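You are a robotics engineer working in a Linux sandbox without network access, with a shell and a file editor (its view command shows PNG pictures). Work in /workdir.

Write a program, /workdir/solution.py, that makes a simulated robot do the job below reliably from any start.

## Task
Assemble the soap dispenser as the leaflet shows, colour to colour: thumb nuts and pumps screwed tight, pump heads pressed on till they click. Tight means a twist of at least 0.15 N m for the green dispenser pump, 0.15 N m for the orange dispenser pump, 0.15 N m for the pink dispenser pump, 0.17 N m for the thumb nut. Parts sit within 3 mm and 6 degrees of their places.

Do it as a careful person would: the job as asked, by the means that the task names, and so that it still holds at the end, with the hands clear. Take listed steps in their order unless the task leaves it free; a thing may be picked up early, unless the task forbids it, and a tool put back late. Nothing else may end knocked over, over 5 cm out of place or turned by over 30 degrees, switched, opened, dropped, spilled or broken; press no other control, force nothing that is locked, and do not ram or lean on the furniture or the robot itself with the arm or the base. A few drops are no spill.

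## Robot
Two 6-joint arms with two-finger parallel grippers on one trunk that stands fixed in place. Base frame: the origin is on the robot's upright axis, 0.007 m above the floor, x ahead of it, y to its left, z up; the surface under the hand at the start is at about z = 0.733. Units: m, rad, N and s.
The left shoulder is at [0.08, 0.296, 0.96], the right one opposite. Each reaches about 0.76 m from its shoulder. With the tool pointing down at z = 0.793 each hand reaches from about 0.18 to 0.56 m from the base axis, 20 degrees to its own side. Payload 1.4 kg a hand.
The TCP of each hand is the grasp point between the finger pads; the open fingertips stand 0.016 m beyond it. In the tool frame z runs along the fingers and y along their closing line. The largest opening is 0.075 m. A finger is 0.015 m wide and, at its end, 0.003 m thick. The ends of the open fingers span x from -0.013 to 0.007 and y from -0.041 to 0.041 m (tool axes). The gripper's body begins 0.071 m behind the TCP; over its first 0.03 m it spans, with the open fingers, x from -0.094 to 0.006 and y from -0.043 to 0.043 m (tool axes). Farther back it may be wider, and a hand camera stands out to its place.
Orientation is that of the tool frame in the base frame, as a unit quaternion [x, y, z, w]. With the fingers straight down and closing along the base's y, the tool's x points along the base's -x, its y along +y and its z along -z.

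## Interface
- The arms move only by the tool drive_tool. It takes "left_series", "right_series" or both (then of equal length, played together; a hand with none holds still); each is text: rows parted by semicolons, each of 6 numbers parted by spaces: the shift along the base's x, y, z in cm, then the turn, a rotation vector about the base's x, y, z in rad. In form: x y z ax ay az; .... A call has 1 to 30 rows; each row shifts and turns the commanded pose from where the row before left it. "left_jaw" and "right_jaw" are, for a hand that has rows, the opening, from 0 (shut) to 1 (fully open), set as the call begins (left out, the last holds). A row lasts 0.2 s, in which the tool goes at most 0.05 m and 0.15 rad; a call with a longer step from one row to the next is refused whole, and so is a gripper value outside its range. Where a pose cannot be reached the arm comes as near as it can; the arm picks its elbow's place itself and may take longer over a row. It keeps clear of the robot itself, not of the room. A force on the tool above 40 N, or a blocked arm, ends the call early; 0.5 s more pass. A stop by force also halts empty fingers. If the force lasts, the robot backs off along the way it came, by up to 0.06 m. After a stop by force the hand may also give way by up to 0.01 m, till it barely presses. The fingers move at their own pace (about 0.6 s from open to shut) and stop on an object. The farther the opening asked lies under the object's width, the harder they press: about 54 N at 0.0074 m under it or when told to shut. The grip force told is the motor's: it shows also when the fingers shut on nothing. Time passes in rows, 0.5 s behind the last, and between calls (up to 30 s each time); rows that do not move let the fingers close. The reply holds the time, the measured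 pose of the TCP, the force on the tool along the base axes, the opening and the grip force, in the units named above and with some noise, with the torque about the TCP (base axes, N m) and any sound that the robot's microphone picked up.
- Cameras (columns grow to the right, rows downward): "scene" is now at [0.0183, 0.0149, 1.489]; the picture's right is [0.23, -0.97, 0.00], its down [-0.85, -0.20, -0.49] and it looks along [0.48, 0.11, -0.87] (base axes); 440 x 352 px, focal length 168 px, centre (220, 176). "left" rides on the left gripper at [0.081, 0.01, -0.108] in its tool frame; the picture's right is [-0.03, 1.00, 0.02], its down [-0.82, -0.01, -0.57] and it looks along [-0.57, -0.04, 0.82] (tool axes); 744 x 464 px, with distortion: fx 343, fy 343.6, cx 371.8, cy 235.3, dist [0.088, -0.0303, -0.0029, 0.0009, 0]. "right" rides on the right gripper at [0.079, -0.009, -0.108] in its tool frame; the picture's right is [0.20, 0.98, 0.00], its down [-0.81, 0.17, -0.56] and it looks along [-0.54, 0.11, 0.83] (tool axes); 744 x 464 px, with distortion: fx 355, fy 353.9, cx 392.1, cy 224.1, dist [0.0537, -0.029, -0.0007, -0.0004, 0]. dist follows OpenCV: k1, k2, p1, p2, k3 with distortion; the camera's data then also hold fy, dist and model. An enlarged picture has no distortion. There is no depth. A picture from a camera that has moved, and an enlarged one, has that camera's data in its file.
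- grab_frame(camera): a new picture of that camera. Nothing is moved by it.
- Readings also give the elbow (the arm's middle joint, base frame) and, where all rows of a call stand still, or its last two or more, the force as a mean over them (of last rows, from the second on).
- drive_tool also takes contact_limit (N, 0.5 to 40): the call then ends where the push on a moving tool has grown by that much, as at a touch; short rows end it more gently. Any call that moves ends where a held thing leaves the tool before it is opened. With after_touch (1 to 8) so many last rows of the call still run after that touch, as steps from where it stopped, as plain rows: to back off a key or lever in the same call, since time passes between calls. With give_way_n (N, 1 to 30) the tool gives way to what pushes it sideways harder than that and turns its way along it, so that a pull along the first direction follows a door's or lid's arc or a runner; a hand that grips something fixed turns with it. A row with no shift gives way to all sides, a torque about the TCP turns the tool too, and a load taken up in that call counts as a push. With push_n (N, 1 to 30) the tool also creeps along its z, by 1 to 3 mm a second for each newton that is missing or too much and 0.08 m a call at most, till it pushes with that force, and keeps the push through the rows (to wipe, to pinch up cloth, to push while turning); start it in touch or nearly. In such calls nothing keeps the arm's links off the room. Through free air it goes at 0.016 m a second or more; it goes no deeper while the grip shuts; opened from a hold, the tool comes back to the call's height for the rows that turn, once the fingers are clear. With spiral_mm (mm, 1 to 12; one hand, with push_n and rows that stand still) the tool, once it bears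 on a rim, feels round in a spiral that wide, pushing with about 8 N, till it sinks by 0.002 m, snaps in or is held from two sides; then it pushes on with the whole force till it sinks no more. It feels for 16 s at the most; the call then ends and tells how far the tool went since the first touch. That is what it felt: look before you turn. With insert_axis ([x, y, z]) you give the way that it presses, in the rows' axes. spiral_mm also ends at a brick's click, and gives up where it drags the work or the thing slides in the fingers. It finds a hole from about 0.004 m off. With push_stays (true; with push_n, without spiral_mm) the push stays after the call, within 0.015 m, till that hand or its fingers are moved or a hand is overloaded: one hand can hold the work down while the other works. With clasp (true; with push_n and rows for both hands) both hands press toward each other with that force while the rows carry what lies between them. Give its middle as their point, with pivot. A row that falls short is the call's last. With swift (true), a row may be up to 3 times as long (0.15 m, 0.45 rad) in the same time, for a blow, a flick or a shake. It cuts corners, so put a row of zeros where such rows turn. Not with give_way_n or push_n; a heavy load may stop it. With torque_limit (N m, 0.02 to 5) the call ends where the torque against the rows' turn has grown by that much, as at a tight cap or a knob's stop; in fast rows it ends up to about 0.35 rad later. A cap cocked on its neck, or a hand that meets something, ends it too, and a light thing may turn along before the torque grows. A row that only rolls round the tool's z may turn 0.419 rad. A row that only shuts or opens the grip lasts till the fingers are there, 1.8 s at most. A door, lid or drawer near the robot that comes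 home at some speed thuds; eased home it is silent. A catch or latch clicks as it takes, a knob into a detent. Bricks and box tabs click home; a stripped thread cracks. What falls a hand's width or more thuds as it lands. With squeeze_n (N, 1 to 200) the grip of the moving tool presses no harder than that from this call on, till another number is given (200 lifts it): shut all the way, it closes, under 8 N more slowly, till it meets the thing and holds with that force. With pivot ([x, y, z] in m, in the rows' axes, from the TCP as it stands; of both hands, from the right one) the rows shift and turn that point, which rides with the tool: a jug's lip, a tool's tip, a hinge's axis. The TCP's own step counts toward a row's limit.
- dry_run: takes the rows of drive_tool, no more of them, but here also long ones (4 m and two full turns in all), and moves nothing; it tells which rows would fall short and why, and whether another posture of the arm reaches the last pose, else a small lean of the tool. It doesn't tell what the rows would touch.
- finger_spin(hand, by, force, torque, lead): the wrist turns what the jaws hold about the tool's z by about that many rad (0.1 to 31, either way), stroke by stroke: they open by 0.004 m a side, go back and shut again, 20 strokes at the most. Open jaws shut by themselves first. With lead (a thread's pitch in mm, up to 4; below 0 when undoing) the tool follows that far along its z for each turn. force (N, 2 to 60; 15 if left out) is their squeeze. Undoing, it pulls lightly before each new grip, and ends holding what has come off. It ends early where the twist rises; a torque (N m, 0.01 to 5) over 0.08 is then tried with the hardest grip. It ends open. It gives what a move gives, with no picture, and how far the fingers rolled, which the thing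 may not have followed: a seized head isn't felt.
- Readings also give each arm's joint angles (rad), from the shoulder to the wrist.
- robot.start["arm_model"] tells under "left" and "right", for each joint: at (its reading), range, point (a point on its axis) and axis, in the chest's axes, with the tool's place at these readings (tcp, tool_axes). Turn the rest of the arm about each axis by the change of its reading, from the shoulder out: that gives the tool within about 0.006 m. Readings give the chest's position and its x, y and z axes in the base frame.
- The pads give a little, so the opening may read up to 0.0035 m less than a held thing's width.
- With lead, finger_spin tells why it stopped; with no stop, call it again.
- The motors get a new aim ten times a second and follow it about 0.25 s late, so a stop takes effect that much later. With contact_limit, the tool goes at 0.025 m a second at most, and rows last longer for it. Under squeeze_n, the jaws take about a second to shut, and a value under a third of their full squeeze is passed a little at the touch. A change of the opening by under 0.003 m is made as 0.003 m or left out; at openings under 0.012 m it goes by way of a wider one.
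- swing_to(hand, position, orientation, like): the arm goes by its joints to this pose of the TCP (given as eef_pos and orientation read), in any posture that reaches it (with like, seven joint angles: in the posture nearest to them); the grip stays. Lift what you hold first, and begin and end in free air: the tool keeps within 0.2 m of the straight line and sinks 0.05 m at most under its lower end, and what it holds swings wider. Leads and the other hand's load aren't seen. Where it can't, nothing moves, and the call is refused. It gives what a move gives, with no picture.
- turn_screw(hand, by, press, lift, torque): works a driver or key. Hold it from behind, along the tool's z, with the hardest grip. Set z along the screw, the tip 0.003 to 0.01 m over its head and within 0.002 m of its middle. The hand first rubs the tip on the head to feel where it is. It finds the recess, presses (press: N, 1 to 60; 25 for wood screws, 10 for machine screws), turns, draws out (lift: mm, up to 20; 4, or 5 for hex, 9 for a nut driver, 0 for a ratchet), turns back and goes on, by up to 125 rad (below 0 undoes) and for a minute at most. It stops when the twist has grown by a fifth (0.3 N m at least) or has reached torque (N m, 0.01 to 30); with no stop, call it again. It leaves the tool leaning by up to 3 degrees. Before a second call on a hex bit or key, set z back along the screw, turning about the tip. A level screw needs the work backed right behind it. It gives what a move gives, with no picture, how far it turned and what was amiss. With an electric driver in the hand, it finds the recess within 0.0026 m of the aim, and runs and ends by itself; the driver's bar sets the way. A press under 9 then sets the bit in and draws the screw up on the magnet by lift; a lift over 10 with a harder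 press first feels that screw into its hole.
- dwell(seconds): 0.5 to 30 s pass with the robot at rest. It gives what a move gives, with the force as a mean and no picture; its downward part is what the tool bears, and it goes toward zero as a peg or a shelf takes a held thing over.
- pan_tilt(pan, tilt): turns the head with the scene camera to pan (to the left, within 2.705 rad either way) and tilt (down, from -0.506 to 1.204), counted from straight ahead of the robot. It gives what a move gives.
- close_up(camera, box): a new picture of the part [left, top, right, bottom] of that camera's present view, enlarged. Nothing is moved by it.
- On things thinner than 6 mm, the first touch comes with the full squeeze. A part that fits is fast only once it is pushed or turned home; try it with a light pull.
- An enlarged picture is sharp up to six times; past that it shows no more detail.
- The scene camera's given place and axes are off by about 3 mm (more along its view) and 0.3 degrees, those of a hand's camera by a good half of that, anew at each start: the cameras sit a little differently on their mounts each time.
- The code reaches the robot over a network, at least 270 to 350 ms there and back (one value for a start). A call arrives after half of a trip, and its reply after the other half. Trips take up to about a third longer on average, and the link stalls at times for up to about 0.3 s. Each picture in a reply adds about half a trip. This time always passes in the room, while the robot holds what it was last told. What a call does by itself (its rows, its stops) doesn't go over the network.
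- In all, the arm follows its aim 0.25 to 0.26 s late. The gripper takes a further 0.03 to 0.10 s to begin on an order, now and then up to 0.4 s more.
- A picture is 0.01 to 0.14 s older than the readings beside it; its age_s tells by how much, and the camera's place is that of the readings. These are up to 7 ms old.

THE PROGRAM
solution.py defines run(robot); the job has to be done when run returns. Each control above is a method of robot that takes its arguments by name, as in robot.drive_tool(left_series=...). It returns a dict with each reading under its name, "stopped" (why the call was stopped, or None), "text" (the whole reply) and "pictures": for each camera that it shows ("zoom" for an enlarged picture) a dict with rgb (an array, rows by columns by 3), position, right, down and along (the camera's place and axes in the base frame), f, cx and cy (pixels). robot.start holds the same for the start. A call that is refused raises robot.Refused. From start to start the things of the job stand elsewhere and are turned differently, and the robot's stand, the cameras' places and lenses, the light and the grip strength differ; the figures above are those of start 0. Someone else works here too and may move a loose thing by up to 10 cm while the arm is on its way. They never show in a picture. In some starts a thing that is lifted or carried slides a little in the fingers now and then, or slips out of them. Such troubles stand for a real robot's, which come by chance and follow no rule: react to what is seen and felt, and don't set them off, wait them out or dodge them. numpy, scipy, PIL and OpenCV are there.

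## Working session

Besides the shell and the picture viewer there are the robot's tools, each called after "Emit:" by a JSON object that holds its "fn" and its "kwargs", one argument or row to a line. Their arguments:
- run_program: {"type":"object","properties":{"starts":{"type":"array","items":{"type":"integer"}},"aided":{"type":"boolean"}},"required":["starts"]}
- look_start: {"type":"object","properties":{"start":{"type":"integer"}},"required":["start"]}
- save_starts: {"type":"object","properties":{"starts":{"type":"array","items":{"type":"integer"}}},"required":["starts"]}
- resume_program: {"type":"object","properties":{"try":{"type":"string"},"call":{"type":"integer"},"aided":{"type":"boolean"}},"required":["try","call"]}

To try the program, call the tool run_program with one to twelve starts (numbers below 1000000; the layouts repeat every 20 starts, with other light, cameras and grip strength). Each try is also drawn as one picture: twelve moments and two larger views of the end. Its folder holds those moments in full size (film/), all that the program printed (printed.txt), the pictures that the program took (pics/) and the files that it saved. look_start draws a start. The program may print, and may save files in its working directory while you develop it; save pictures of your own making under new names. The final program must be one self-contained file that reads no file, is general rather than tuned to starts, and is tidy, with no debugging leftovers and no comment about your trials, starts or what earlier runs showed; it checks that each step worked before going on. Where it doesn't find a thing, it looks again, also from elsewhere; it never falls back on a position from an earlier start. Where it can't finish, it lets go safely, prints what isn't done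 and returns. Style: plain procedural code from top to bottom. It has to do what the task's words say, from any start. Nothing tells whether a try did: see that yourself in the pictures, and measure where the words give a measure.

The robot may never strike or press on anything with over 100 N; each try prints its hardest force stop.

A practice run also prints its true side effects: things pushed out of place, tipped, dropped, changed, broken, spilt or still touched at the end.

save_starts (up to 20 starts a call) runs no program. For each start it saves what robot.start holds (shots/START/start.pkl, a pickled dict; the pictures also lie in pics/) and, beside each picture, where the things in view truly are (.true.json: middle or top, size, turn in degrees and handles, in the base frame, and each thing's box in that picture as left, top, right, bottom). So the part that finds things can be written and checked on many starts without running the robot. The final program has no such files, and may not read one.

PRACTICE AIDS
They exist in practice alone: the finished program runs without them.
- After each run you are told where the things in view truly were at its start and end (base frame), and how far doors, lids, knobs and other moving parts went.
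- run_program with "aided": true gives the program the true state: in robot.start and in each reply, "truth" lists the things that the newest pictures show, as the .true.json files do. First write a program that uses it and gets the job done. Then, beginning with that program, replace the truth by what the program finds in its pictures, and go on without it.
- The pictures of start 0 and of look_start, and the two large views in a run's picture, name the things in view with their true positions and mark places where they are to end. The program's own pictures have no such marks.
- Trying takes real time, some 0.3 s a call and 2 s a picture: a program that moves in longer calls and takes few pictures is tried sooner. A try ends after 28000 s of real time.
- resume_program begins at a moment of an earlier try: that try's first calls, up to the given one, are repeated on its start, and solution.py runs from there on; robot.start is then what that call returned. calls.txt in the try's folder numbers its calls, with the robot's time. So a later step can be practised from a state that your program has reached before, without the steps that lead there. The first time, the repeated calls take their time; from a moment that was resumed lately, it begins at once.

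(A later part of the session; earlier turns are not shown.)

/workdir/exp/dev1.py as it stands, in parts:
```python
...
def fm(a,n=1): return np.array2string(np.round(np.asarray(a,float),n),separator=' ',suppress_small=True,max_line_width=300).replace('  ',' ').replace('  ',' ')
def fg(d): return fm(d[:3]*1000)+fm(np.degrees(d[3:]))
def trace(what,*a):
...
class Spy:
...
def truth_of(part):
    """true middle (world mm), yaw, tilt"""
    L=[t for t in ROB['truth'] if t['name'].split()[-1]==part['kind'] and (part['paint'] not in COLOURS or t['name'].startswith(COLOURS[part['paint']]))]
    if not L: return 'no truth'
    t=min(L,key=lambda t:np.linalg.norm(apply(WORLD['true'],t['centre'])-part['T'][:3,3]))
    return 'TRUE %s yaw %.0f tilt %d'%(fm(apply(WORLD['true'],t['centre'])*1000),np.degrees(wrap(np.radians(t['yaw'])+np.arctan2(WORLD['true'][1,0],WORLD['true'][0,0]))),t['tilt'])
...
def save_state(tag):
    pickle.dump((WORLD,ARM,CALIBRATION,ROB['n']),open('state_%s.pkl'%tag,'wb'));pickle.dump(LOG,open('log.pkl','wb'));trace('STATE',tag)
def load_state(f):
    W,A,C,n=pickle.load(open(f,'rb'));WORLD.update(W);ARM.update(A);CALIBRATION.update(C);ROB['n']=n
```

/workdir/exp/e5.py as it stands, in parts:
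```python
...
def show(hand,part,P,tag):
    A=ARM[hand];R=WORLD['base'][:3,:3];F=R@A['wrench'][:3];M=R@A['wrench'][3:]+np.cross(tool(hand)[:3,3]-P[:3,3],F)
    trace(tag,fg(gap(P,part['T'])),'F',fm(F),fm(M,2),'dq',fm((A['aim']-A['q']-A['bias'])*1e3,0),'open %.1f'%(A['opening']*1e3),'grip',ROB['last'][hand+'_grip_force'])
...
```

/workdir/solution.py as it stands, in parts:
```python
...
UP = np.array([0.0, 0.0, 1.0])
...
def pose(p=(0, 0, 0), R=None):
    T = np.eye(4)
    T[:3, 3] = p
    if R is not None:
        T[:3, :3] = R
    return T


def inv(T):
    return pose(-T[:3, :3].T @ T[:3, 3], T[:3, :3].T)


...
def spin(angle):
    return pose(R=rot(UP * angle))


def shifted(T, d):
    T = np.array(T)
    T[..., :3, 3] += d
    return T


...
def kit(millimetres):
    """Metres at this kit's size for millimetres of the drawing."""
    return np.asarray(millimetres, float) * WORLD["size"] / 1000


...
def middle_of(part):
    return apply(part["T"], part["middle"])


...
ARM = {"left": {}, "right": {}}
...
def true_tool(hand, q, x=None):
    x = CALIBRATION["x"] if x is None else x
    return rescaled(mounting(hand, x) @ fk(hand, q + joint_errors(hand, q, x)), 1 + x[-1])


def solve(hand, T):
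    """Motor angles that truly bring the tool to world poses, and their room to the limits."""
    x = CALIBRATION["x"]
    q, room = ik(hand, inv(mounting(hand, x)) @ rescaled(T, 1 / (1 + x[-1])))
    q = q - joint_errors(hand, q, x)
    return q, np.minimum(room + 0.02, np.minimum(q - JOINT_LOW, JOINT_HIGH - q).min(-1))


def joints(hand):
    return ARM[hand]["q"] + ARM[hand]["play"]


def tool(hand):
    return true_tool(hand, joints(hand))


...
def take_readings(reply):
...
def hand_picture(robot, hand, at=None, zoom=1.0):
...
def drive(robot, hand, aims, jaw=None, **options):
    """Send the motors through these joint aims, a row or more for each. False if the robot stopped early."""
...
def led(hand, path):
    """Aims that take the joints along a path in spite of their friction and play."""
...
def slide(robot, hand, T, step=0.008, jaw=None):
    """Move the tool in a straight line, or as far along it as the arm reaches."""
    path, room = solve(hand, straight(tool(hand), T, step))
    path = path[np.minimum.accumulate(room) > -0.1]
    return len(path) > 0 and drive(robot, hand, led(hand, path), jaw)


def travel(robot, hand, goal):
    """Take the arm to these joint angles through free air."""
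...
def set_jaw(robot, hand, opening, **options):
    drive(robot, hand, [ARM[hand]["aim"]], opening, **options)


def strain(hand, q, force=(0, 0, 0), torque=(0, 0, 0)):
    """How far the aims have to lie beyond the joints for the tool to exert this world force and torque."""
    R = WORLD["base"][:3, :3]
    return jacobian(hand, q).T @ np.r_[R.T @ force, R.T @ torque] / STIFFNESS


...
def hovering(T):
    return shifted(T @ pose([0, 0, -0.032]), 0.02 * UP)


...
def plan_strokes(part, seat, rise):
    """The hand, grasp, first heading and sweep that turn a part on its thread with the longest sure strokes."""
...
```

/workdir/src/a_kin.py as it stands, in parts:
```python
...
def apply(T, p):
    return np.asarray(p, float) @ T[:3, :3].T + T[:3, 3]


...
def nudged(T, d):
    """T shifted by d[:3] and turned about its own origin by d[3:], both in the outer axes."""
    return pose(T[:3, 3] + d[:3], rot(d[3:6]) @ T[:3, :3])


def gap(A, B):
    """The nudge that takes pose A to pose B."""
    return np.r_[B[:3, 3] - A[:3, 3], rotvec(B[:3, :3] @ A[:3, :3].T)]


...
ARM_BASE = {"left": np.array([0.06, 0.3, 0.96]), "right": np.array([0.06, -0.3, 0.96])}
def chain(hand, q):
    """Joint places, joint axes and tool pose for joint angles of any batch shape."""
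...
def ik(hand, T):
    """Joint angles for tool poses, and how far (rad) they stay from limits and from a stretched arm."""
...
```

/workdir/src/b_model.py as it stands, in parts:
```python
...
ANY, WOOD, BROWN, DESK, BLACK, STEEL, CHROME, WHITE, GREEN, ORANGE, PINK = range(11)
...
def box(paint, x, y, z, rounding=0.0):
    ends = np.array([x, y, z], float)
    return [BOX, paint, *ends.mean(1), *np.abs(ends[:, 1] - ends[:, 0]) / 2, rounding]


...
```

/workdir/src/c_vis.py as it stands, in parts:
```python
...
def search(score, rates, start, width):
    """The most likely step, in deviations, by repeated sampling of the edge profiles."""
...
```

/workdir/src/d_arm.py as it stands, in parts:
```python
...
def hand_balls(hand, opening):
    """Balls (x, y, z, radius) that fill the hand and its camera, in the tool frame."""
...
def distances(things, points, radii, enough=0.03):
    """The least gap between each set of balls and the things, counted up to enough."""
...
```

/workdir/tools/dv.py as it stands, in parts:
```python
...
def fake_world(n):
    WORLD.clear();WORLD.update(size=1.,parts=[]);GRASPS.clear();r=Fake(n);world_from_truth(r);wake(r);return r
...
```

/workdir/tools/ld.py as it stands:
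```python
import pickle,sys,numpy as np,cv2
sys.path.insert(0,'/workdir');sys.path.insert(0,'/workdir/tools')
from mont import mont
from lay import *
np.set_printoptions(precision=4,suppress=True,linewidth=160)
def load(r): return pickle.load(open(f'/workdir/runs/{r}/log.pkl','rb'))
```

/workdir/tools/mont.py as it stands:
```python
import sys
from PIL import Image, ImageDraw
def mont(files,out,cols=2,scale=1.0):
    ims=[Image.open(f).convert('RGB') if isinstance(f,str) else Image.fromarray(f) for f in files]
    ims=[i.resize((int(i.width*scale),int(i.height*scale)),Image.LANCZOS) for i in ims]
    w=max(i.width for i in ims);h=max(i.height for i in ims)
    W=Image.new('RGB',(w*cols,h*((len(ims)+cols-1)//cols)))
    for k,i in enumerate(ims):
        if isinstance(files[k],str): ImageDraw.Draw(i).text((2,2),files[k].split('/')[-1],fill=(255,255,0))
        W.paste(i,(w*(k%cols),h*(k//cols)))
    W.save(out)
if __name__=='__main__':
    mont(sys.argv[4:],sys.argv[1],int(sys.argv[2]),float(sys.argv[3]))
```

Emit:
{"fn": "run_program", "kwargs": {
  "starts": [0],
  "aided": true
}}

```text
start 0: the program ran to its end; ended at 41 s after 120 calls; force stops 0; side effects: none; picture: runs/012_start0/film.png
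truly, at the start (base frame, m): green dispenser bottle middle [0.414, 0.239, 0.797], turned -46.0 degrees; orange dispenser bottle middle [0.27, 0.321, 0.797], turned 109.0 degrees; pink dispenser bottle middle [0.209, 0.133, 0.797], turned 55.0 degrees; lock bar middle [0.383, 0.05, 0.763], turned 139.0 degrees; green dispenser pump middle [0.578, -0.067, 0.797], turned 50.0 degrees; green pump head middle [0.52, 0.16, 0.757], turned 173.0 degrees; orange dispenser pump middle [0.632, -0.006, 0.797], turned -49.0 degrees; orange pump head middle [0.217, 0.064, 0.757], turned -154.0 degrees; pink dispenser pump middle [0.524, -0.128, 0.797], turned 37.0 degrees; pink pump head middle [0.362, -0.085, 0.757], turned -27.0 degrees; thumb nut middle [0.236, 0.203, 0.755], turned -117.0 degrees; thumb nut middle [0.426, -0.108, 0.755], turned -128.0 degrees; dispenser holder middle [0.447, 0.123, 0.798], turned -41.0 degrees; dispenser leaflet middle [0.565, 0.351, 0.866], turned -44.0 degrees; dispenser board middle [0.41, 0.081, 0.767], turned -41.0 degrees; yellow t-shirt middle [0.229, 0.533, 0.761], its own corners (two of the hem, then the upper outer ends) [[0.174, 0.497, 0.735], [0.258, 0.461, 0.735], [0.299, 0.466, 0.734], [0.138, 0.554, 0.734]], the middle of its top edge [0.311, 0.594, 0.735], 20% lying open
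truly, at the end (base frame, m): green dispenser bottle middle [0.414, 0.239, 0.797], turned -46.0 degrees; orange dispenser bottle middle [0.27, 0.321, 0.797], turned 109.0 degrees; pink dispenser bottle middle [0.209, 0.133, 0.797], turned 55.0 degrees; lock bar middle [0.383, 0.05, 0.763], turned 139.0 degrees; green dispenser pump middle [0.578, -0.067, 0.797], turned 50.0 degrees; green pump head middle [0.52, 0.16, 0.757], turned 173.0 degrees; orange dispenser pump middle [0.632, -0.006, 0.797], turned -49.0 degrees; orange pump head middle [0.217, 0.064, 0.757], turned -154.0 degrees; pink dispenser pump middle [0.524, -0.128, 0.797], turned 37.0 degrees; pink pump head middle [0.362, -0.085, 0.757], turned -27.0 degrees; thumb nut middle [0.236, 0.203, 0.755], turned -117.0 degrees; thumb nut middle [0.426, -0.108, 0.755], turned -128.0 degrees; dispenser holder middle [0.447, 0.123, 0.798], turned -41.0 degrees; dispenser leaflet middle [0.565, 0.351, 0.866], turned -44.0 degrees; dispenser board middle [0.41, 0.081, 0.767], turned -41.0 degrees; yellow t-shirt middle [0.229, 0.533, 0.761], its own corners (two of the hem, then the upper outer ends) [[0.174, 0.497, 0.735], [0.258, 0.461, 0.735], [0.299, 0.466, 0.734], [0.138, 0.554, 0.734]], the middle of its top edge [0.311, 0.594, 0.735], 20% lying open
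```

```bash
cd /workdir && ls runs/011_start11/pics | grep png | tail -22 | tr '\n' ' '; python3 - <<'E'
import pickle
L=pickle.load(open('/workdir/runs/012_start0/out.pkl','rb'))
for l in L[:5]: print(l[3][:700],'\n')
E
```

```text
169_zoom.png 170_zoom.png 176_zoom.png 178_zoom.png 183_zoom.png 187_zoom.png 196_zoom.png 206_zoom.png 213_zoom.png 214_zoom.png 216_zoom.png 217_zoom.png 224_zoom.png 225_zoom.png 230_zoom.png 231_zoom.png 239_zoom.png 240_zoom.png 248_zoom.png 249_zoom.png 256_zoom.png 257_zoom.png left hand would fall short: row 20, 21, 22, 23, 24, 25, 26, 27, 28, 29, 30 (row 20: the arm would meet the robot's body; short by 0.005 m and 0.0 rad; no clear posture reaches the last pose from here; it does with the tool turned by [0.017, 0.506, -0.14] rad about the base axes) 

every row is in reach 

left hand would fall short: row 18, 19, 20, 21, 22, 23, 24, 25, 26, 27, 28, 29, 30 (row 18: the arm would meet the robot's body; short by 0.004 m and 0.0 rad; no clear posture reaches the last pose from here) 

every row is in reach 

left hand would fall short: row 28, 29, 30 (row 28: the arm would meet the robot's body; short by 0.006 m and 0.0 rad; no clear posture reaches the last pose from here; it does with the tool turned by [-0.157, 0.489, 0.017] rad about the base axes) 
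```

```bash
cd /workdir && python3 tools/mont.py /tmp/a.png 3 0.6 runs/011_start11/pics/{187,196,206,213,216,224,230,240,257}_zoom.png; cat > /tmp/t.py <<'E'
import sys;sys.path.insert(0,'/workdir/tools')
from dv import *
import re
fake_world(0)
L=pickle.load(open('/workdir/runs/012_start0/out.pkl','rb'))
n=0;D=[]
for h,A,B,t in L:
    m=re.search(r'\(row (\d+): the arm would meet',t)
    k=int(m.group(1))-2.5 if m else 28
    if k<0: continue
    T=nudged(A,gap(A,B)*k/28);q=ik(h,T)[0];pl,ax,_=chain(h,q)
    b=hand_balls(h,.075);P=apply(T,b[:,:3])
    P=np.r_[P,[pl[4]+.055*ax[4],pl[3:5].mean(0)+.03*ax[4],pl[3]]];r=np.r_[b[:,3],.042,.042,.05]
    d=np.array([distances([dict(T=np.eye(4),shape=np.array([box(ANY,(-.2,.125),(-.42,.42),(.85,.905))]))],P[i][None,None],r[i],.2)[0] for i in range(len(P))])
    i=d.argmin();D.append((bool(m),d[i],i,P[i],r[i]))
for d in sorted(D,key=lambda d:d[1]):
    if d[0] or d[1]<.04: print(d[0],round(d[1]*1e3),d[2],fm(d[3]*1e3,0),round(d[4]*1e3),end=' ; ')
E
python3 /tmp/t.py
```

```text
True -30 88 [ 92. -213. 894.] 19 ; True -28 88 [ 100. -157. 896.] 19 ; True -28 88 [114. 349. 896.] 19 ; False -27 88 [113. -59. 897.] 19 ; False -25 88 [ 89. 213. 899.] 19 ; True -19 88 [ 58. 17. 905.] 19 ; False -17 88 [112. 27. 907.] 19 ; False -15 88 [ 85. -184. 909.] 19 ; True -14 88 [115. 154. 910.] 19 ; True -9 28 [129. 361. 906.] 14 ; False -7 60 [132. 120. 869.] 14 ; True -6 88 [ 113. -171. 918.] 19 ; True -6 88 [ 54. 79. 918.] 19 ; False -5 88 [ 86. -407. 919.] 19 ; False -4 88 [ 100. -182. 920.] 19 ; True -3 88 [103. 250. 921.] 19 ; False -3 88 [ 141. -387. 901.] 19 ; True -2 60 [137. 221. 905.] 14 ; True -2 88 [142. 302. 899.] 19 ; True 0 88 [135. 299. 921.] 19 ; True 2 60 [141. 152. 894.] 14 ; True 2 88 [ 51. -92. 926.] 19 ; True 3 88 [103. 17.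 927.] 19 ; True 4 88 [ 76. 196. 928.] 19 ; True 7 88 [151. 69. 904.] 19 ; True 8 61 [139. 154. 922.] 14 ; True 8 88 [112. 220. 932.] 19 ; True 9 56 [145. 153. 907.] 11 ; True 9 88 [118. 341. 933.] 19 ; True 10 88 [153. 131. 911.] 19 ; True 11 60 [150. 178. 901.] 14 ; False 11 88 [ 113. -408. 935.] 19 ; True 11 88 [ 83. -111. 935.] 19 ; True 13 28 [152. 409. 881.] 14 ; True 13 85 [ 138. -436. 893.] 7 ; True 15 28 [ 154. -222. 891.] 14 ; True 15 88 [159. 157. 874.] 19 ; True 16 62 [155. 155. 909.] 14 ; True 17 28 [156. 382. 864.] 14 ; False 17 60 [156. 3. 904.] 14 ; True 18 73 [156. 402. 917.] 15 ; False 18 61 [149. 271. 927.] 14 ; True 18 88 [ 150. -229. 933.] 19 ; False 20 31 [ 159. -369. 907.] 14 ; True 21 88 [122. 268. 945.] 19 ; True 22 88 [166. 32. 888.] 19 ; True 23 88 [165. 162. 915.] 19 ; True 23 88 [111. 227. 947.] 19 ; True 24 88 [168. 223. 854.] 19 ; False 24 88 [110. 195. 948.] 19 ; True 25 88 [ 159. -286. 932.] 19 ; False 25 88 [169. 136. 871.] 19 ; True 25 88 [169. -49. 864.] 19 ; False 26 88 [132. 436. 947.] 19 ; True 27 28 [166. 35. 870.] 14 ; True 27 88 [171. 261. 847.] 19 ; True 28 88 [ 172. -348. 865.] 19 ; True 28 88 [172. 399. 910.] 19 ; True 29 63 [168. 66. 893.] 14 ; True 29 88 [173. 51. 858.] 19 ; True 29 88 [169. 439. 851.] 19 ; True 29 31 [168. 167. 912.] 14 ; True 29 63 [ 168. -249. 868.] 14 ; False 30 88 [ 140. -119. 951.] 19 ; True 31 88 [175. 276. 846.] 19 ; True 33 63 [172. 330. 902.] 14 ; True 33 31 [172. 194. 864.] 14 ; True 34 63 [173. 146. 863.] 14 ; True 34 31 [173. 190. 853.] 14 ; True 35 88 [ 179. -193. 858.] 19 ; True 35 28 [170. 439. 855.] 14 ; True 35 28 [ 174. -239. 854.] 14 ; True 35 63 [ 172. -432. 851.] 14 ; True 36 63 [175. 337. 866.] 14 ; True 36 63 [173. 148. 837.] 14 ; True 36 88 [180. 184. 912.] 19 ; True 36 35 [163. 273.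 846.] 1 ; True 37 62 [175. 291. 844.] 14 ; True 37 60 [176. 240. 851.] 14 ; True 37 63 [176. 188. 858.] 14 ; True 37 28 [176. -65. 845.] 14 ; False 37 11 [165. 210. 847.] 3 ; True 38 86 [146. 459. 915.] 7 ; False 38 63 [177. 321. 869.] 14 ; True 38 63 [176. 114. 839.] 14 ; True 38 3 [165. 171. 853.] 1 ; True 39 7 [ 165. -354. 844.] 2 ; True 39 31 [ 177. -151. 840.] 14 ; True 39 31 [ 178. -206. 845.] 14 ; True 40 60 [176. 50. 833.] 14 ; True 45 88 [188. 97. 911.] 19 ; True 46 28 [174. 356. 816.] 14 ; True 50 60 [177. 200. 813.] 14 ; True 52 31 [172. 438. 806.] 14 ; True 57 63 [186. 373. 814.] 14 ; True 58 60 [176. 170. 799.] 14 ; True 58 31 [173. 436. 799.] 14 ; True 58 31 [ 187. -336. 813.] 14 ; True 63 64 [ 190. -445. 815.] 15 ; True 150 88 [273. -59. 988.] 19 ; 
```

View /tmp/a.png

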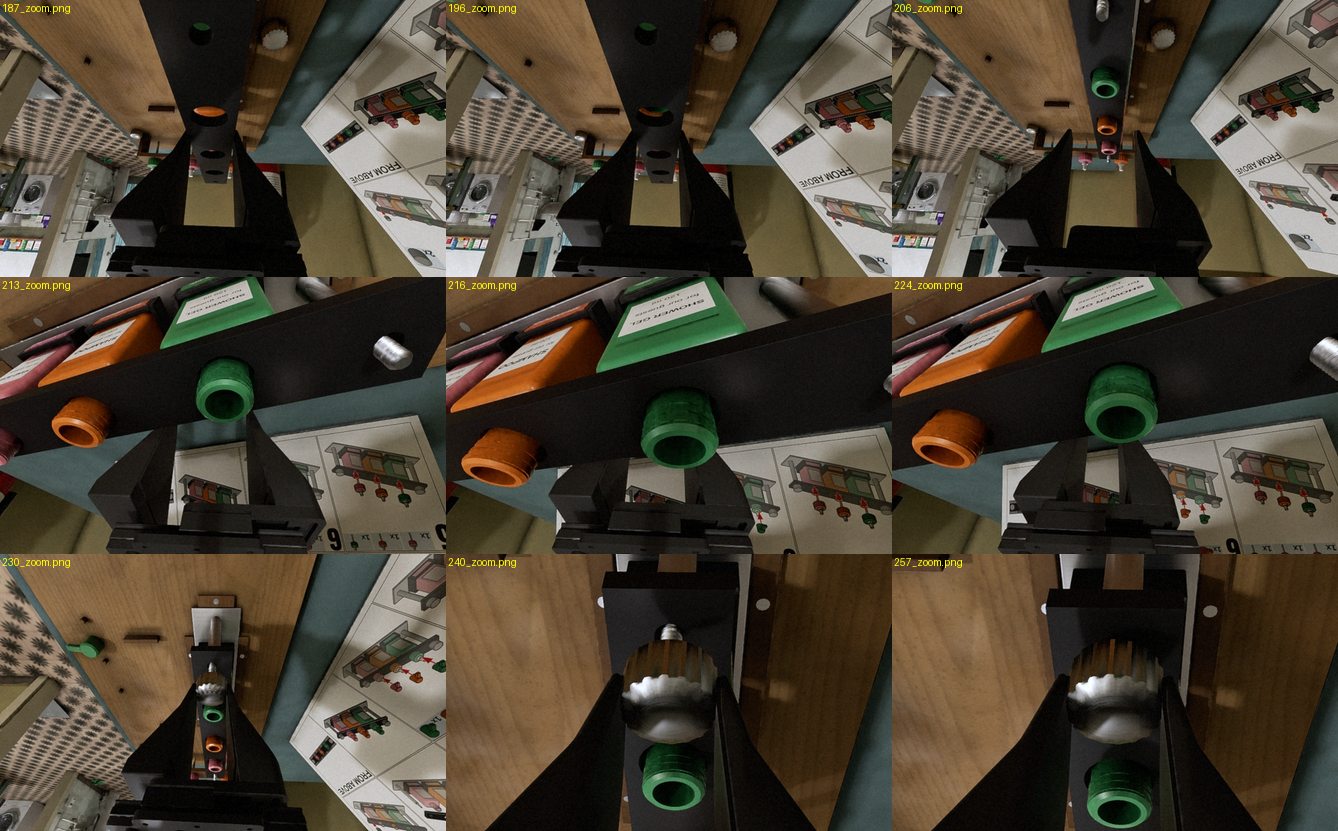

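```bash
cd /workdir && cat > /tmp/t.py <<'E'
import sys;sys.path.insert(0,'/workdir/tools')
from dv import *
import re
from scipy.optimize import least_squares
fake_world(0)
L=pickle.load(open('/workdir/runs/012_start0/out.pkl','rb'))
PP=[];M=[]
for h,A,B,t in L:
    m=re.search(r'\(row (\d+): the arm would meet',t)
    k=int(m.group(1))-2.5 if m else 28
    if k<1: continue
    T=nudged(A,gap(A,B)*k/28);q=ik(h,T)[0];pl,ax,_=chain(h,q)
    b=hand_balls(h,.075)[:81];PP.append(apply(T,b[:,:3]));r=b[:,3];M.append(bool(m))
PP=np.array(PP);M=np.array(M)
def f(x):
    a=PP[...,0]-x[0];c=np.maximum(x[1]-PP[...,2],PP[...,2]-x[2])
    d=(np.hypot(np.maximum(a,0),np.maximum(c,0))+np.minimum(np.maximum(a,c),0)-r).min(1)-x[3]
    return np.where(M,d,np.minimum(d,0))*1e3
s=least_squares(f,[.14,.8,.86,.02],loss='soft_l1',x_scale=.001);print(s.x,np.sort(f(s.x)[M]).round(),f(s.x)[~M].round())
E
python3 /tmp/t.py
cat > exp/e6.py <<'E'

def run(robot):
    robot=Spy(robot);load_state('/workdir/runs/011_start11/state_nut2.pkl');take_readings(robot.start)
    h='left';A=ARM[h];part=A['held'];seat=pose(kit([-120,0,91.7]))
    def arc(T,angle,drop=0):
        n=int(abs(angle)/.135)+1
        return solve(h,np.array([shifted(seat@spin(angle*(i+1)/n)@inv(seat)@T,-UP*drop*(i+1)/n) for i in range(n)]))
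    def turn(angle,F,**o):
        q,room=arc(tool(h),-angle,.001*angle/6.28);q=q[np.minimum.accumulate(room)>0]
        drive(robot,h,[a+strain(h,b,-UP*F) for a,b in zip(led(h,q),q)],**o);show(h,part,seat,'turn %.0f'%(len(q)*7.7));trace('miss',fg(gap(true_tool(h,q[-1]),tool(h))))
    def look():
        hand_picture(robot,h,middle_of(part),2.5);trace('now',truth_of(part))
    turn(1.2,3);look()
    q=joints(h)
    for F in ([0,0,3],[0,0,6],[0,0,-2]):
        drive(robot,h,[q+A['bias']+strain(h,q,F)]*2);show(h,part,seat,'F'+str(F));look()
        if part['T'][2,3]-seat[2,3]>.009: break
    part['T']=shifted(seat,UP*.005);A['held']=None;set_jaw(robot,h,.04)
    _,G,w,sweep=plan_strokes(part,seat,.012);trace('sweep',sweep,_)
    for i in range(13):
        T=shifted(seat,UP*max(.0055-.0006*i,0))@G
        if i==0: slide(robot,h,hovering(tool(h)));travel(robot,h,solve(h,hovering(T))[0]);slide(robot,h,T)
        else: drive(robot,h,led(h,arc(seat@spin(-sweep)@inv(seat)@T,sweep)[0]))
        trace('at',fg(gap(T,tool(h))))
        set_jaw(robot,h,0,squeeze_n=15)
        part['T']=shifted(seat,UP*max(.0055-.0006*i,0));part['in_hand']=inv(tool(h))@part['T'];A['held']=part;show(h,part,seat,'gripped')
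        turn(sweep,1)
        A['held']=None;set_jaw(robot,h,.04);look()
    save_state('nut3')
E
cat src/*.py exp/dev1.py exp/e5.py exp/e6.py > solution.py
```

```text
[ 0.2717  0.6963  0.9598 -0.1092] [-7. -6. -5. -5. -4. -3. -3. -3. -3. -3. -3. -3. -2. -2. -2. -2. -2. -2. -2. -2. -2. -2. -2. -1. -1. -1. -1. -1. -1. -1. -1. -1. -1. -1. -1. -1. -0. -0. -0.
 -0.  0.  0.  0.  0.  0.  1.  1.  1.  1.  1.  1.  1.  1.  1.  1.  1.  1.  2.  2.  2.  2.  2.  3.  3.  4.  4.  5.  5. 14. 21. 22. 23. 37. 38. 38. 45. 46. 55.
 64. 82. 92.] [ 0.  0.  0.  0. -4.  0.  0.  0.  0.  0.  0.  0. -1.  0.  0.  0.  0.  0.  0.  0. -8.  0.  0.  0.  0.]
```

Emit:
{"fn": "resume_program", "kwargs": {
  "try": "011_start11",
  "call": 222,
  "aided": true
}}

```text
start 11: the program ran to its end; ended at 552 s after 77 calls; force stops 0; side effects: sd bar is still touched; picture: runs/013_start11/film.png
truly, at the start (base frame, m): green dispenser bottle middle [0.397, -0.064, 0.809], turned -10.0 degrees; orange dispenser bottle middle [0.229, 0.061, 0.809], turned 46.0 degrees; pink dispenser bottle middle [0.428, 0.275, 0.809], turned -34.0 degrees; lock bar middle [0.486, -0.007, 0.775], turned 137.0 degrees; green dispenser pump middle [0.619, -0.194, 0.809], turned 135.0 degrees; green pump head middle [0.355, -0.018, 0.769], turned -48.0 degrees; orange dispenser pump middle [0.724, -0.07, 0.809], turned -25.0 degrees; orange pump head middle [0.368, 0.181, 0.769], turned 4.0 degrees; pink dispenser pump middle [0.671, -0.132, 0.809], turned -25.0 degrees; pink pump head middle [0.328, 0.262, 0.769], turned -112.0 degrees; thumb nut middle [0.545, 0.125, 0.767], turned 153.0 degrees; thumb nut middle [0.568, -0.205, 0.767], turned -31.0 degrees; dispenser holder middle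 [0.537, 0.056, 0.81], turned -40.0 degrees; dispenser board middle [0.5, 0.013, 0.779], turned -40.0 degrees; yellow t-shirt middle [0.312, 0.462, 0.773], its own corners (two of the hem, then the upper outer ends) [[0.257, 0.426, 0.747], [0.342, 0.391, 0.747], [0.383, 0.397, 0.746], [0.221, 0.482, 0.746]], the middle of its top edge [0.392, 0.525, 0.747], 20% lying open; dispenser leaflet middle [0.678, 0.285, 0.878], turned -41.0 degrees
truly, at the end (base frame, m): green dispenser bottle middle [0.485, 0.099, 0.813], turned -40.0 degrees; orange dispenser bottle middle [0.537, 0.056, 0.813], turned 141.0 degrees; pink dispenser bottle middle [0.589, 0.013, 0.813], turned -40.0 degrees; lock bar middle [0.538, 0.055, 0.848], turned 139.0 degrees; green dispenser pump middle [0.619, -0.194, 0.809], turned 135.0 degrees; green pump head middle [0.355, -0.018, 0.769], turned -48.0 degrees; orange dispenser pump middle [0.724, -0.07, 0.809], turned -25.0 degrees; orange pump head middle [0.368, 0.181, 0.769], turned 4.0 degrees; pink dispenser pump middle [0.671, -0.132, 0.809], turned -25.0 degrees; pink pump head middle [0.328, 0.262, 0.769], turned -112.0 degrees; thumb nut middle [0.443, 0.135, 0.86], turned 107.0 degrees; thumb nut middle [0.568, -0.205, 0.767], turned -31.0 degrees; dispenser holder middle [0.537, 0.056, 0.81], turned -40.0 degrees; dispenser board middle [0.5, 0.013, 0.779], turned -40.0 degrees; dispenser leaflet middle [0.678, 0.285, 0.878], turned -41.0 degrees; yellow t-shirt middle [0.312, 0.462, 0.773], its own corners (two of the hem, then the upper outer ends) [[0.257, 0.426, 0.747], [0.342, 0.391, 0.747], [0.383, 0.397, 0.746], [0.221, 0.482, 0.746]], the middle of its top edge [0.392, 0.525, 0.747], 20% lying open
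truly, parts that move: lock of locker twenty-six turns from 0 (shut) to 90 (open) degrees: 5.6 at the start, 5.6 to 5.6 on the way, 5.6 at the end; third right guest lockers door turns from 0 (shut) to 105 (open) degrees: 0 at the start, 0 to 0 on the way, 0 at the end
```

```bash
cd /workdir; cut -c1-170 runs/013_start11/trace.txt | grep -v -E " (at) "
```

```text
223 317/329 turn 69 [-0. 1.2 7.1][-1.6 -0. 51.5] F [5. 1.2 3.1] [-0.11 0.52 0.05] dq [-10. 8. 13. 18. -6. 6.] open 23.4 grip 59.3
223 317/329 miss [-0.3 1.1 0.5][-0.3 -0.4 0.3]
224 317/331 now TRUE [-122.  0.7 108. ] yaw 52 tilt 0
225 319/335 F[0, 0, 3] [0.6 1.5 7.7][-1.5 -0.2 51.5] F [ 1.5 -0.3 -1.7] [-0.03 0.13 0.01] dq [ -2. -15. -7. -1. 2. -0.] open 23.4 grip 60.
226 319/336 now TRUE [-122.  0.7 108. ] yaw 52 tilt 0
227 321/340 F[0, 0, 6] [0.5 2.1 8.2][-1.6 -0.3 51.5] F [ 0.5 -0.5 -3.5] [-0.01 0.1 0.02] dq [ -4. -28. -17. -2. 8. -1.] open 23.4 grip 60.4
228 321/341 now TRUE [-122.  0.7 108. ] yaw 52 tilt 0
229 323/344 F[0, 0, -2] [-0. 1.9 7.3][-1.5 -0.1 51.5] F [ 2.7 -0.7 2.7] [ 0.03 0.2 -0.01] dq [-3. 10. 6. 2. -4. -1.] open 23.4 grip 60.1
230 323/345 now TRUE [-122.  0.7 108. ] yaw 52 tilt 0
231 324/348 sweep 3.67 left
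235 337/357 gripped [0. 0. 5.5][0. 0. 0.] F [0. 1.3 4.1] [-0.03 0. -0.03] dq [-4. 16. 4. 1. 9. -6.] open 23.8 grip 17.8
236 344/377 turn 216 [0.6 3.2 4.4][ -0.7 -0.4 150.3] F [ 3.8 -0.5 1.4] [-0.02 0.13 0.05] dq [ 2. -3. 4. 7. 2. 3.] open 23.7 grip 17.5
236 344/377 miss [ 0.4 3.2 -0.5][ 0.2 -0.6 0.3]
238 345/381 now TRUE [-122.  0.7 108. ] yaw -159 tilt 0
240 354/388 gripped [0. 0. 4.9][0. 0. 0.] F [ 0.8 -0.3 0. ] [ 0.01 0.01 -0.01] dq [ -8. -13. 4. 1. 10. -11.] open 23.8 grip 12.4
241 360/406 turn 216 [0.4 3. 3.7][ -0.7 -0.5 150.7] F [1.6 0.1 2.5] [-0.04 -0.05 0.06] dq [ 3. -4. 5. 7. -1. 12.] open 23.7 grip 12.
241 360/406 miss [ 0.3 2.9 -0.6][ 0.2 -0.6 0.7]
243 362/409 now TRUE [-122.  0.7 107. ] yaw -10 tilt 0
245 371/417 gripped [0. 0. 4.3][0. 0. 0.] F [ 0.5 0. -0.2] [-0.02 0.06 0.01] dq [ -6. -5. -10. 10. 4. 1.] open 23.7 grip 11.3
246 378/437 turn 216 [-0.4 3. 3.3][ -0.5 -0.4 150.5] F [ 0.5 -0.8 1.6] [ 0.04 -0.08 0.05] dq [ 3. -4. 4. 3. 4. 8.] open 23.6 grip 10.7
246 378/437 miss [-0.5 2.9 -0.4][ 0.2 -0.4 0.5]
248 379/440 now TRUE [-122.8 0.1 106. ] yaw 138 tilt 0
250 388/447 gripped [0. 0. 3.7][0. 0. 0.] F [ 1.1 -0.4 -0.7] [-0.01 -0.03 0.01] dq [-6. -5. -7. 8. 4. -5.] open 23.6 grip 12.1
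251 395/469 turn 216 [-0.6 2. 3.2][ -0.4 -0.3 150.9] F [2.6 0.2 2.5] [-0.11 -0.02 0.02] dq [ 5. -4. 7. -1. 1. 16.] open 23.6 grip 11.4
251 395/469 miss [-0.7 2. 0.1][ 0.1 -0.4 0.9]
253 396/472 now TRUE [-122.8 0.1 106. ] yaw -73 tilt 0
255 405/480 gripped [0. 0. 3.1][0. 0. 0.] F [1.2 2. 0.5] [-0.02 -0.01 0.04] dq [-3. -5. -8. 10. 6. -7.] open 23.6 grip 12.6
256 412/503 turn 216 [-0.7 2.5 2.4][ -0.4 -0.5 150.5] F [3. 0.6 3.6] [-0.06 0.14 0.05] dq [ 5. -2. 2. 3. 2. 9.] open 23.6 grip 12.4
256 412/503 miss [-0.8 2.5 -0. ][ 0.3 -0.4 0.5]
258 413/506 now TRUE [-122.8 0.1 105. ] yaw 76 tilt 0
260 422/514 gripped [0. 0. 2.5][0. 0. 0.] F [ 2.9 1. -1.2] [-0. 0.01 0.03] dq [ -5. -4. -14. 16. 5. -4.] open 23.6 grip 10.9
261 429/536 turn 216 [-1.2 2.3 1.6][ -0.5 -0.4 150.6] F [ 2.5 -0. 1.7] [-0.09 -0.01 0.04] dq [ 4. 0. -2. 5. 2. 11.] open 23.6 grip 11.4
261 429/536 miss [-1.3 2.3 -0.3][ 0.2 -0.5 0.6]
263 430/540 now TRUE [-122.8 0.1 105. ] yaw -134 tilt 0
265 439/548 gripped [0. 0. 1.9][0. 0. 0.] F [1.3 0.5 0.7] [-0.02 0.13 -0.01] dq [ -2. -6. -10. 12. 5. -3.] open 23.6 grip 17.5
266 446/572 turn 216 [-1.3 2.3 1.3][ -0.3 -0.4 151. ] F [ 2.6 -0.3 1.7] [-0.09 -0.1 0.04] dq [ 4. -3. 5. -1. 3. 18.] open 23.4 grip 17.7
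266 446/572 miss [-1.4 2.3 -0. ][ 0.2 -0.3 1. ]
268 447/575 now TRUE [-122.8 0.1 104. ] yaw 16 tilt 0
270 457/585 gripped [0. 0. 1.3][0. 0. 0.] F [2.8 1.5 0.6] [-0.1 0.16 -0.01] dq [ -5. -6. -14. 18. 7. -4.] open 23.4 grip 17.5
271 463/609 turn 216 [-0.9 2.3 0.8][ -0.4 -0.4 150.8] F [ 0.3 -0.7 1.2] [ 0.03 -0.1 0.04] dq [ 4. -2. 4. 1. 3. 14.] open 23.4 grip 17.4
271 463/609 miss [-1. 2.3 0.1][ 0.2 -0.4 0.8]
273 465/614 now TRUE [-122.8 0.1 103. ] yaw 166 tilt 0
275 474/633 gripped [0. 0. 0.7][0. 0. 0.] F [ 1.4 -0.4 -0.8] [-0.03 0.02 -0. ] dq [ -1. -7. -12. 17. 7. 1.] open 23.4 grip 17.9
276 480/660 turn 216 [0.4 0. 0.9][ -0.4 -0.7 150.4] F [3.5 1.9 2.4] [-0.1 0.23 0.08] dq [-2. -2. 6. 1. -4. 16.] open 23.6 grip 17.5
276 480/660 miss [ 0.3 -0.1 0.8][ 0.4 -0.4 0.4]
278 482/665 now TRUE [-122.  0.7 103. ] yaw -44 tilt 0
280 491/684 gripped [0. 0. 0.1][0. 0. 0.] F [3.6 1.5 1.3] [-0.12 0.21 0.01] dq [ -1. -0. -21. 25. 7. 1.] open 23.6 grip 17.1
281 498/710 turn 216 [-0. 9.2 0.1][ 0.3 -2.3 151.6] F [3.2 2.2 2.2] [-0.04 0.05 0.03] dq [ -0. -11. 15. 0. -25. 24.] open 23.4 grip 12.8
281 498/710 miss [-0.2 8.8 0.8][ 1.7 -0.3 1.6]
283 499/716 now TRUE [-122.8 0.1 102. ] yaw 163 tilt 0
285 508/738 gripped [0. 0. 0.][0. 0. 0.] F [ 1.1 -0.5 1.2] [-0.05 0.12 -0.01] dq [ 2. -3. -17. 26. 11. -1.] open 23.6 grip 16.8
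286 513/753 SAID stopped in row 17 (left hand): the held thing left the tool; the commanded pose is now the measured one
286 513/753 turn 216 [-19. 1.7 2.4][ -3.8 2.5 -125.6] F [-2.3 2.4 1.7] [-0.09 -0.03 -0.05] dq [1. 3. 5. 0. 0. 2.] open 0.0 grip 2.9
286 513/753 miss [-25.5 -5.3 3.5][ 3. 2.7 84.3]
288 514/755 now TRUE [-122.  0.7 102. ] yaw 147 tilt 0
291 526/764 gripped [0. 0. 0.][0. 0. 0.] F [1.1 0.1 0. ] [ 0.04 -0.02 0.01] dq [-1. -9. 2. 0. 5. 1.] open 24.1 grip 12.6
292 532/782 turn 216 [ 0.3 5.5 -0.5][ 0.1 -1.2 151.5] F [2.2 0. 0. ] [0.05 0. 0.1 ] dq [ 3. -13. 19. -5. -11. 24.] open 24.0 grip 12.5
292 532/782 miss [0.2 5.3 0.1][ 0.8 -0.2 1.5]
294 534/787 now TRUE [-122.1 -0.7 102. ] yaw 147 tilt 0
296 543/794 gripped [0. 0. 0.][0. 0. 0.] F [ 1.7 1.7 -1.3] [-0.11 0.13 0.03] dq [ -3. -12. 6. -3. 7. 2.] open 23.8 grip 17.2
297 550/809 turn 216 [ 0.7 4.3 -0.6][ -0.1 -0.7 151.7] F [3.2 0.1 0.1] [-0.01 -0.07 0.09] dq [ 3. -15. 22. -8. -5. 29.] open 24.1 grip 17.7
297 550/809 miss [0.5 4.2 0. ][ 0.5 -0.2 1.7]
299 551/813 now TRUE [-122.8 0.1 102. ] yaw 147 tilt 0
299 551/813 STATE nut3
```

```bash
cd /workdir
cat >> /tmp/t.py <<'E'
F=f(s.x);i=0
for h,A,B,t in L:
    m=re.search(r'\(row (\d+): the arm would meet',t)
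    k=int(m.group(1))-2.5 if m else 28
    if k<1: continue
    T=nudged(A,gap(A,B)*k/28);q=ik(h,T)[0];pl,ax,_=chain(h,q)
    d=np.linalg.norm(PP[i][:,:2]-ARM_BASE[h][:2],axis=1)-r
    if M[i] and F[i]>10 or not M[i] and d.min()<.1: print(M[i],round(F[i]),fm(np.degrees(q),0),fm(T[:3,3],2),round(d.min()*1e3),fm(PP[i][d.argmin()],2),fm(pl[4],2),re.search(r'meet[^;]*',t) and re.search(r'meet[^;]*',t).group(0))
    i+=1
E
python3 /tmp/t.py | tail -n +4
```

```text
False 0 [ -2. -21. 58. 58. -15. 109.] [0.21 0.29 0.86] 79 [0.15 0.27 0.93] [0.21 0.29 1.03] None
True 38 [ -53. 30. 28. 35. 14. -102.] [0.26 0.04 0.77] 257 [0.26 0.12 0.84] [0.26 0.04 0.94] meet the robot's body
True 92 [30. 18. 52. 6. -8. 29.] [0.29 0.43 0.76] 225 [0.29 0.38 0.81] [0.29 0.43 0.93] meet the robot's body
True 23 [ 21. 6. 68. 0. 12. -37.] [0.25 0.38 0.76] 157 [0.2 0.4 0.81] [0.24 0.37 0.93] meet the robot's body
True 22 [ 16. 3. 70. 1. 15. -41.] [0.25 0.37 0.77] 149 [0.2 0.38 0.82] [0.24 0.35 0.94] meet the robot's body
True 55 [ 6. -27. 64. 29. -6. 12.] [0.25 0.31 0.86] 129 [0.22 0.32 1.03] [0.22 0.32 1.03] meet the robot's body
True 38 [-11. -38. 68. 31. 17. -28.] [0.24 0.29 0.87] 100 [0.19 0.27 1.04] [0.19 0.27 1.03] meet the robot's body
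True 45 [-26. -23. 59. 30. 2. -5.] [0.24 0.21 0.87] 145 [0.22 0.22 1.04] [0.22 0.22 1.04] meet the robot's body
True 82 [-10. 12. 60. 4. 9. -32.] [0.29 0.26 0.76] 184 [0.26 0.31 0.81] [0.28 0.26 0.93] meet the robot's body
True 64 [-43. 23. 41. 18. 3. -21.] [0.26 0.11 0.76] 246 [0.28 0.16 0.82] [0.28 0.1 0.94] meet the robot's body
True 46 [-40. 19. 47. 24. 17. -87.] [0.27 0.14 0.77] 197 [0.22 0.17 0.82] [0.26 0.13 0.94] meet the robot's body
False 0 [ 4. -14. 64. 44. -26. -82.] [ 0.21 -0.4 0.86] 89 [ 0.16 -0.3 0.87] [ 0.22 -0.29 0.99] None
True 21 [ 48. -21. 69. 13. -15. 25.] [ 0.22 -0.16 0.84] 136 [ 0.17 -0.17 1.01] [ 0.17 -0.17 1. ] meet the robot's body
True 37 [46. 20. 48. 7. -0. 0.] [ 0.25 -0.1 0.76] 245 [ 0.25 -0.1 0.94] [ 0.25 -0.1 0.93] meet the robot's body
True 14 [ 17. -1. 70. 7. 11. -36.] [ 0.24 -0.24 0.77] 140 [ 0.19 -0.22 0.83] [ 0.23 -0.25 0.95] meet the robot's body
```

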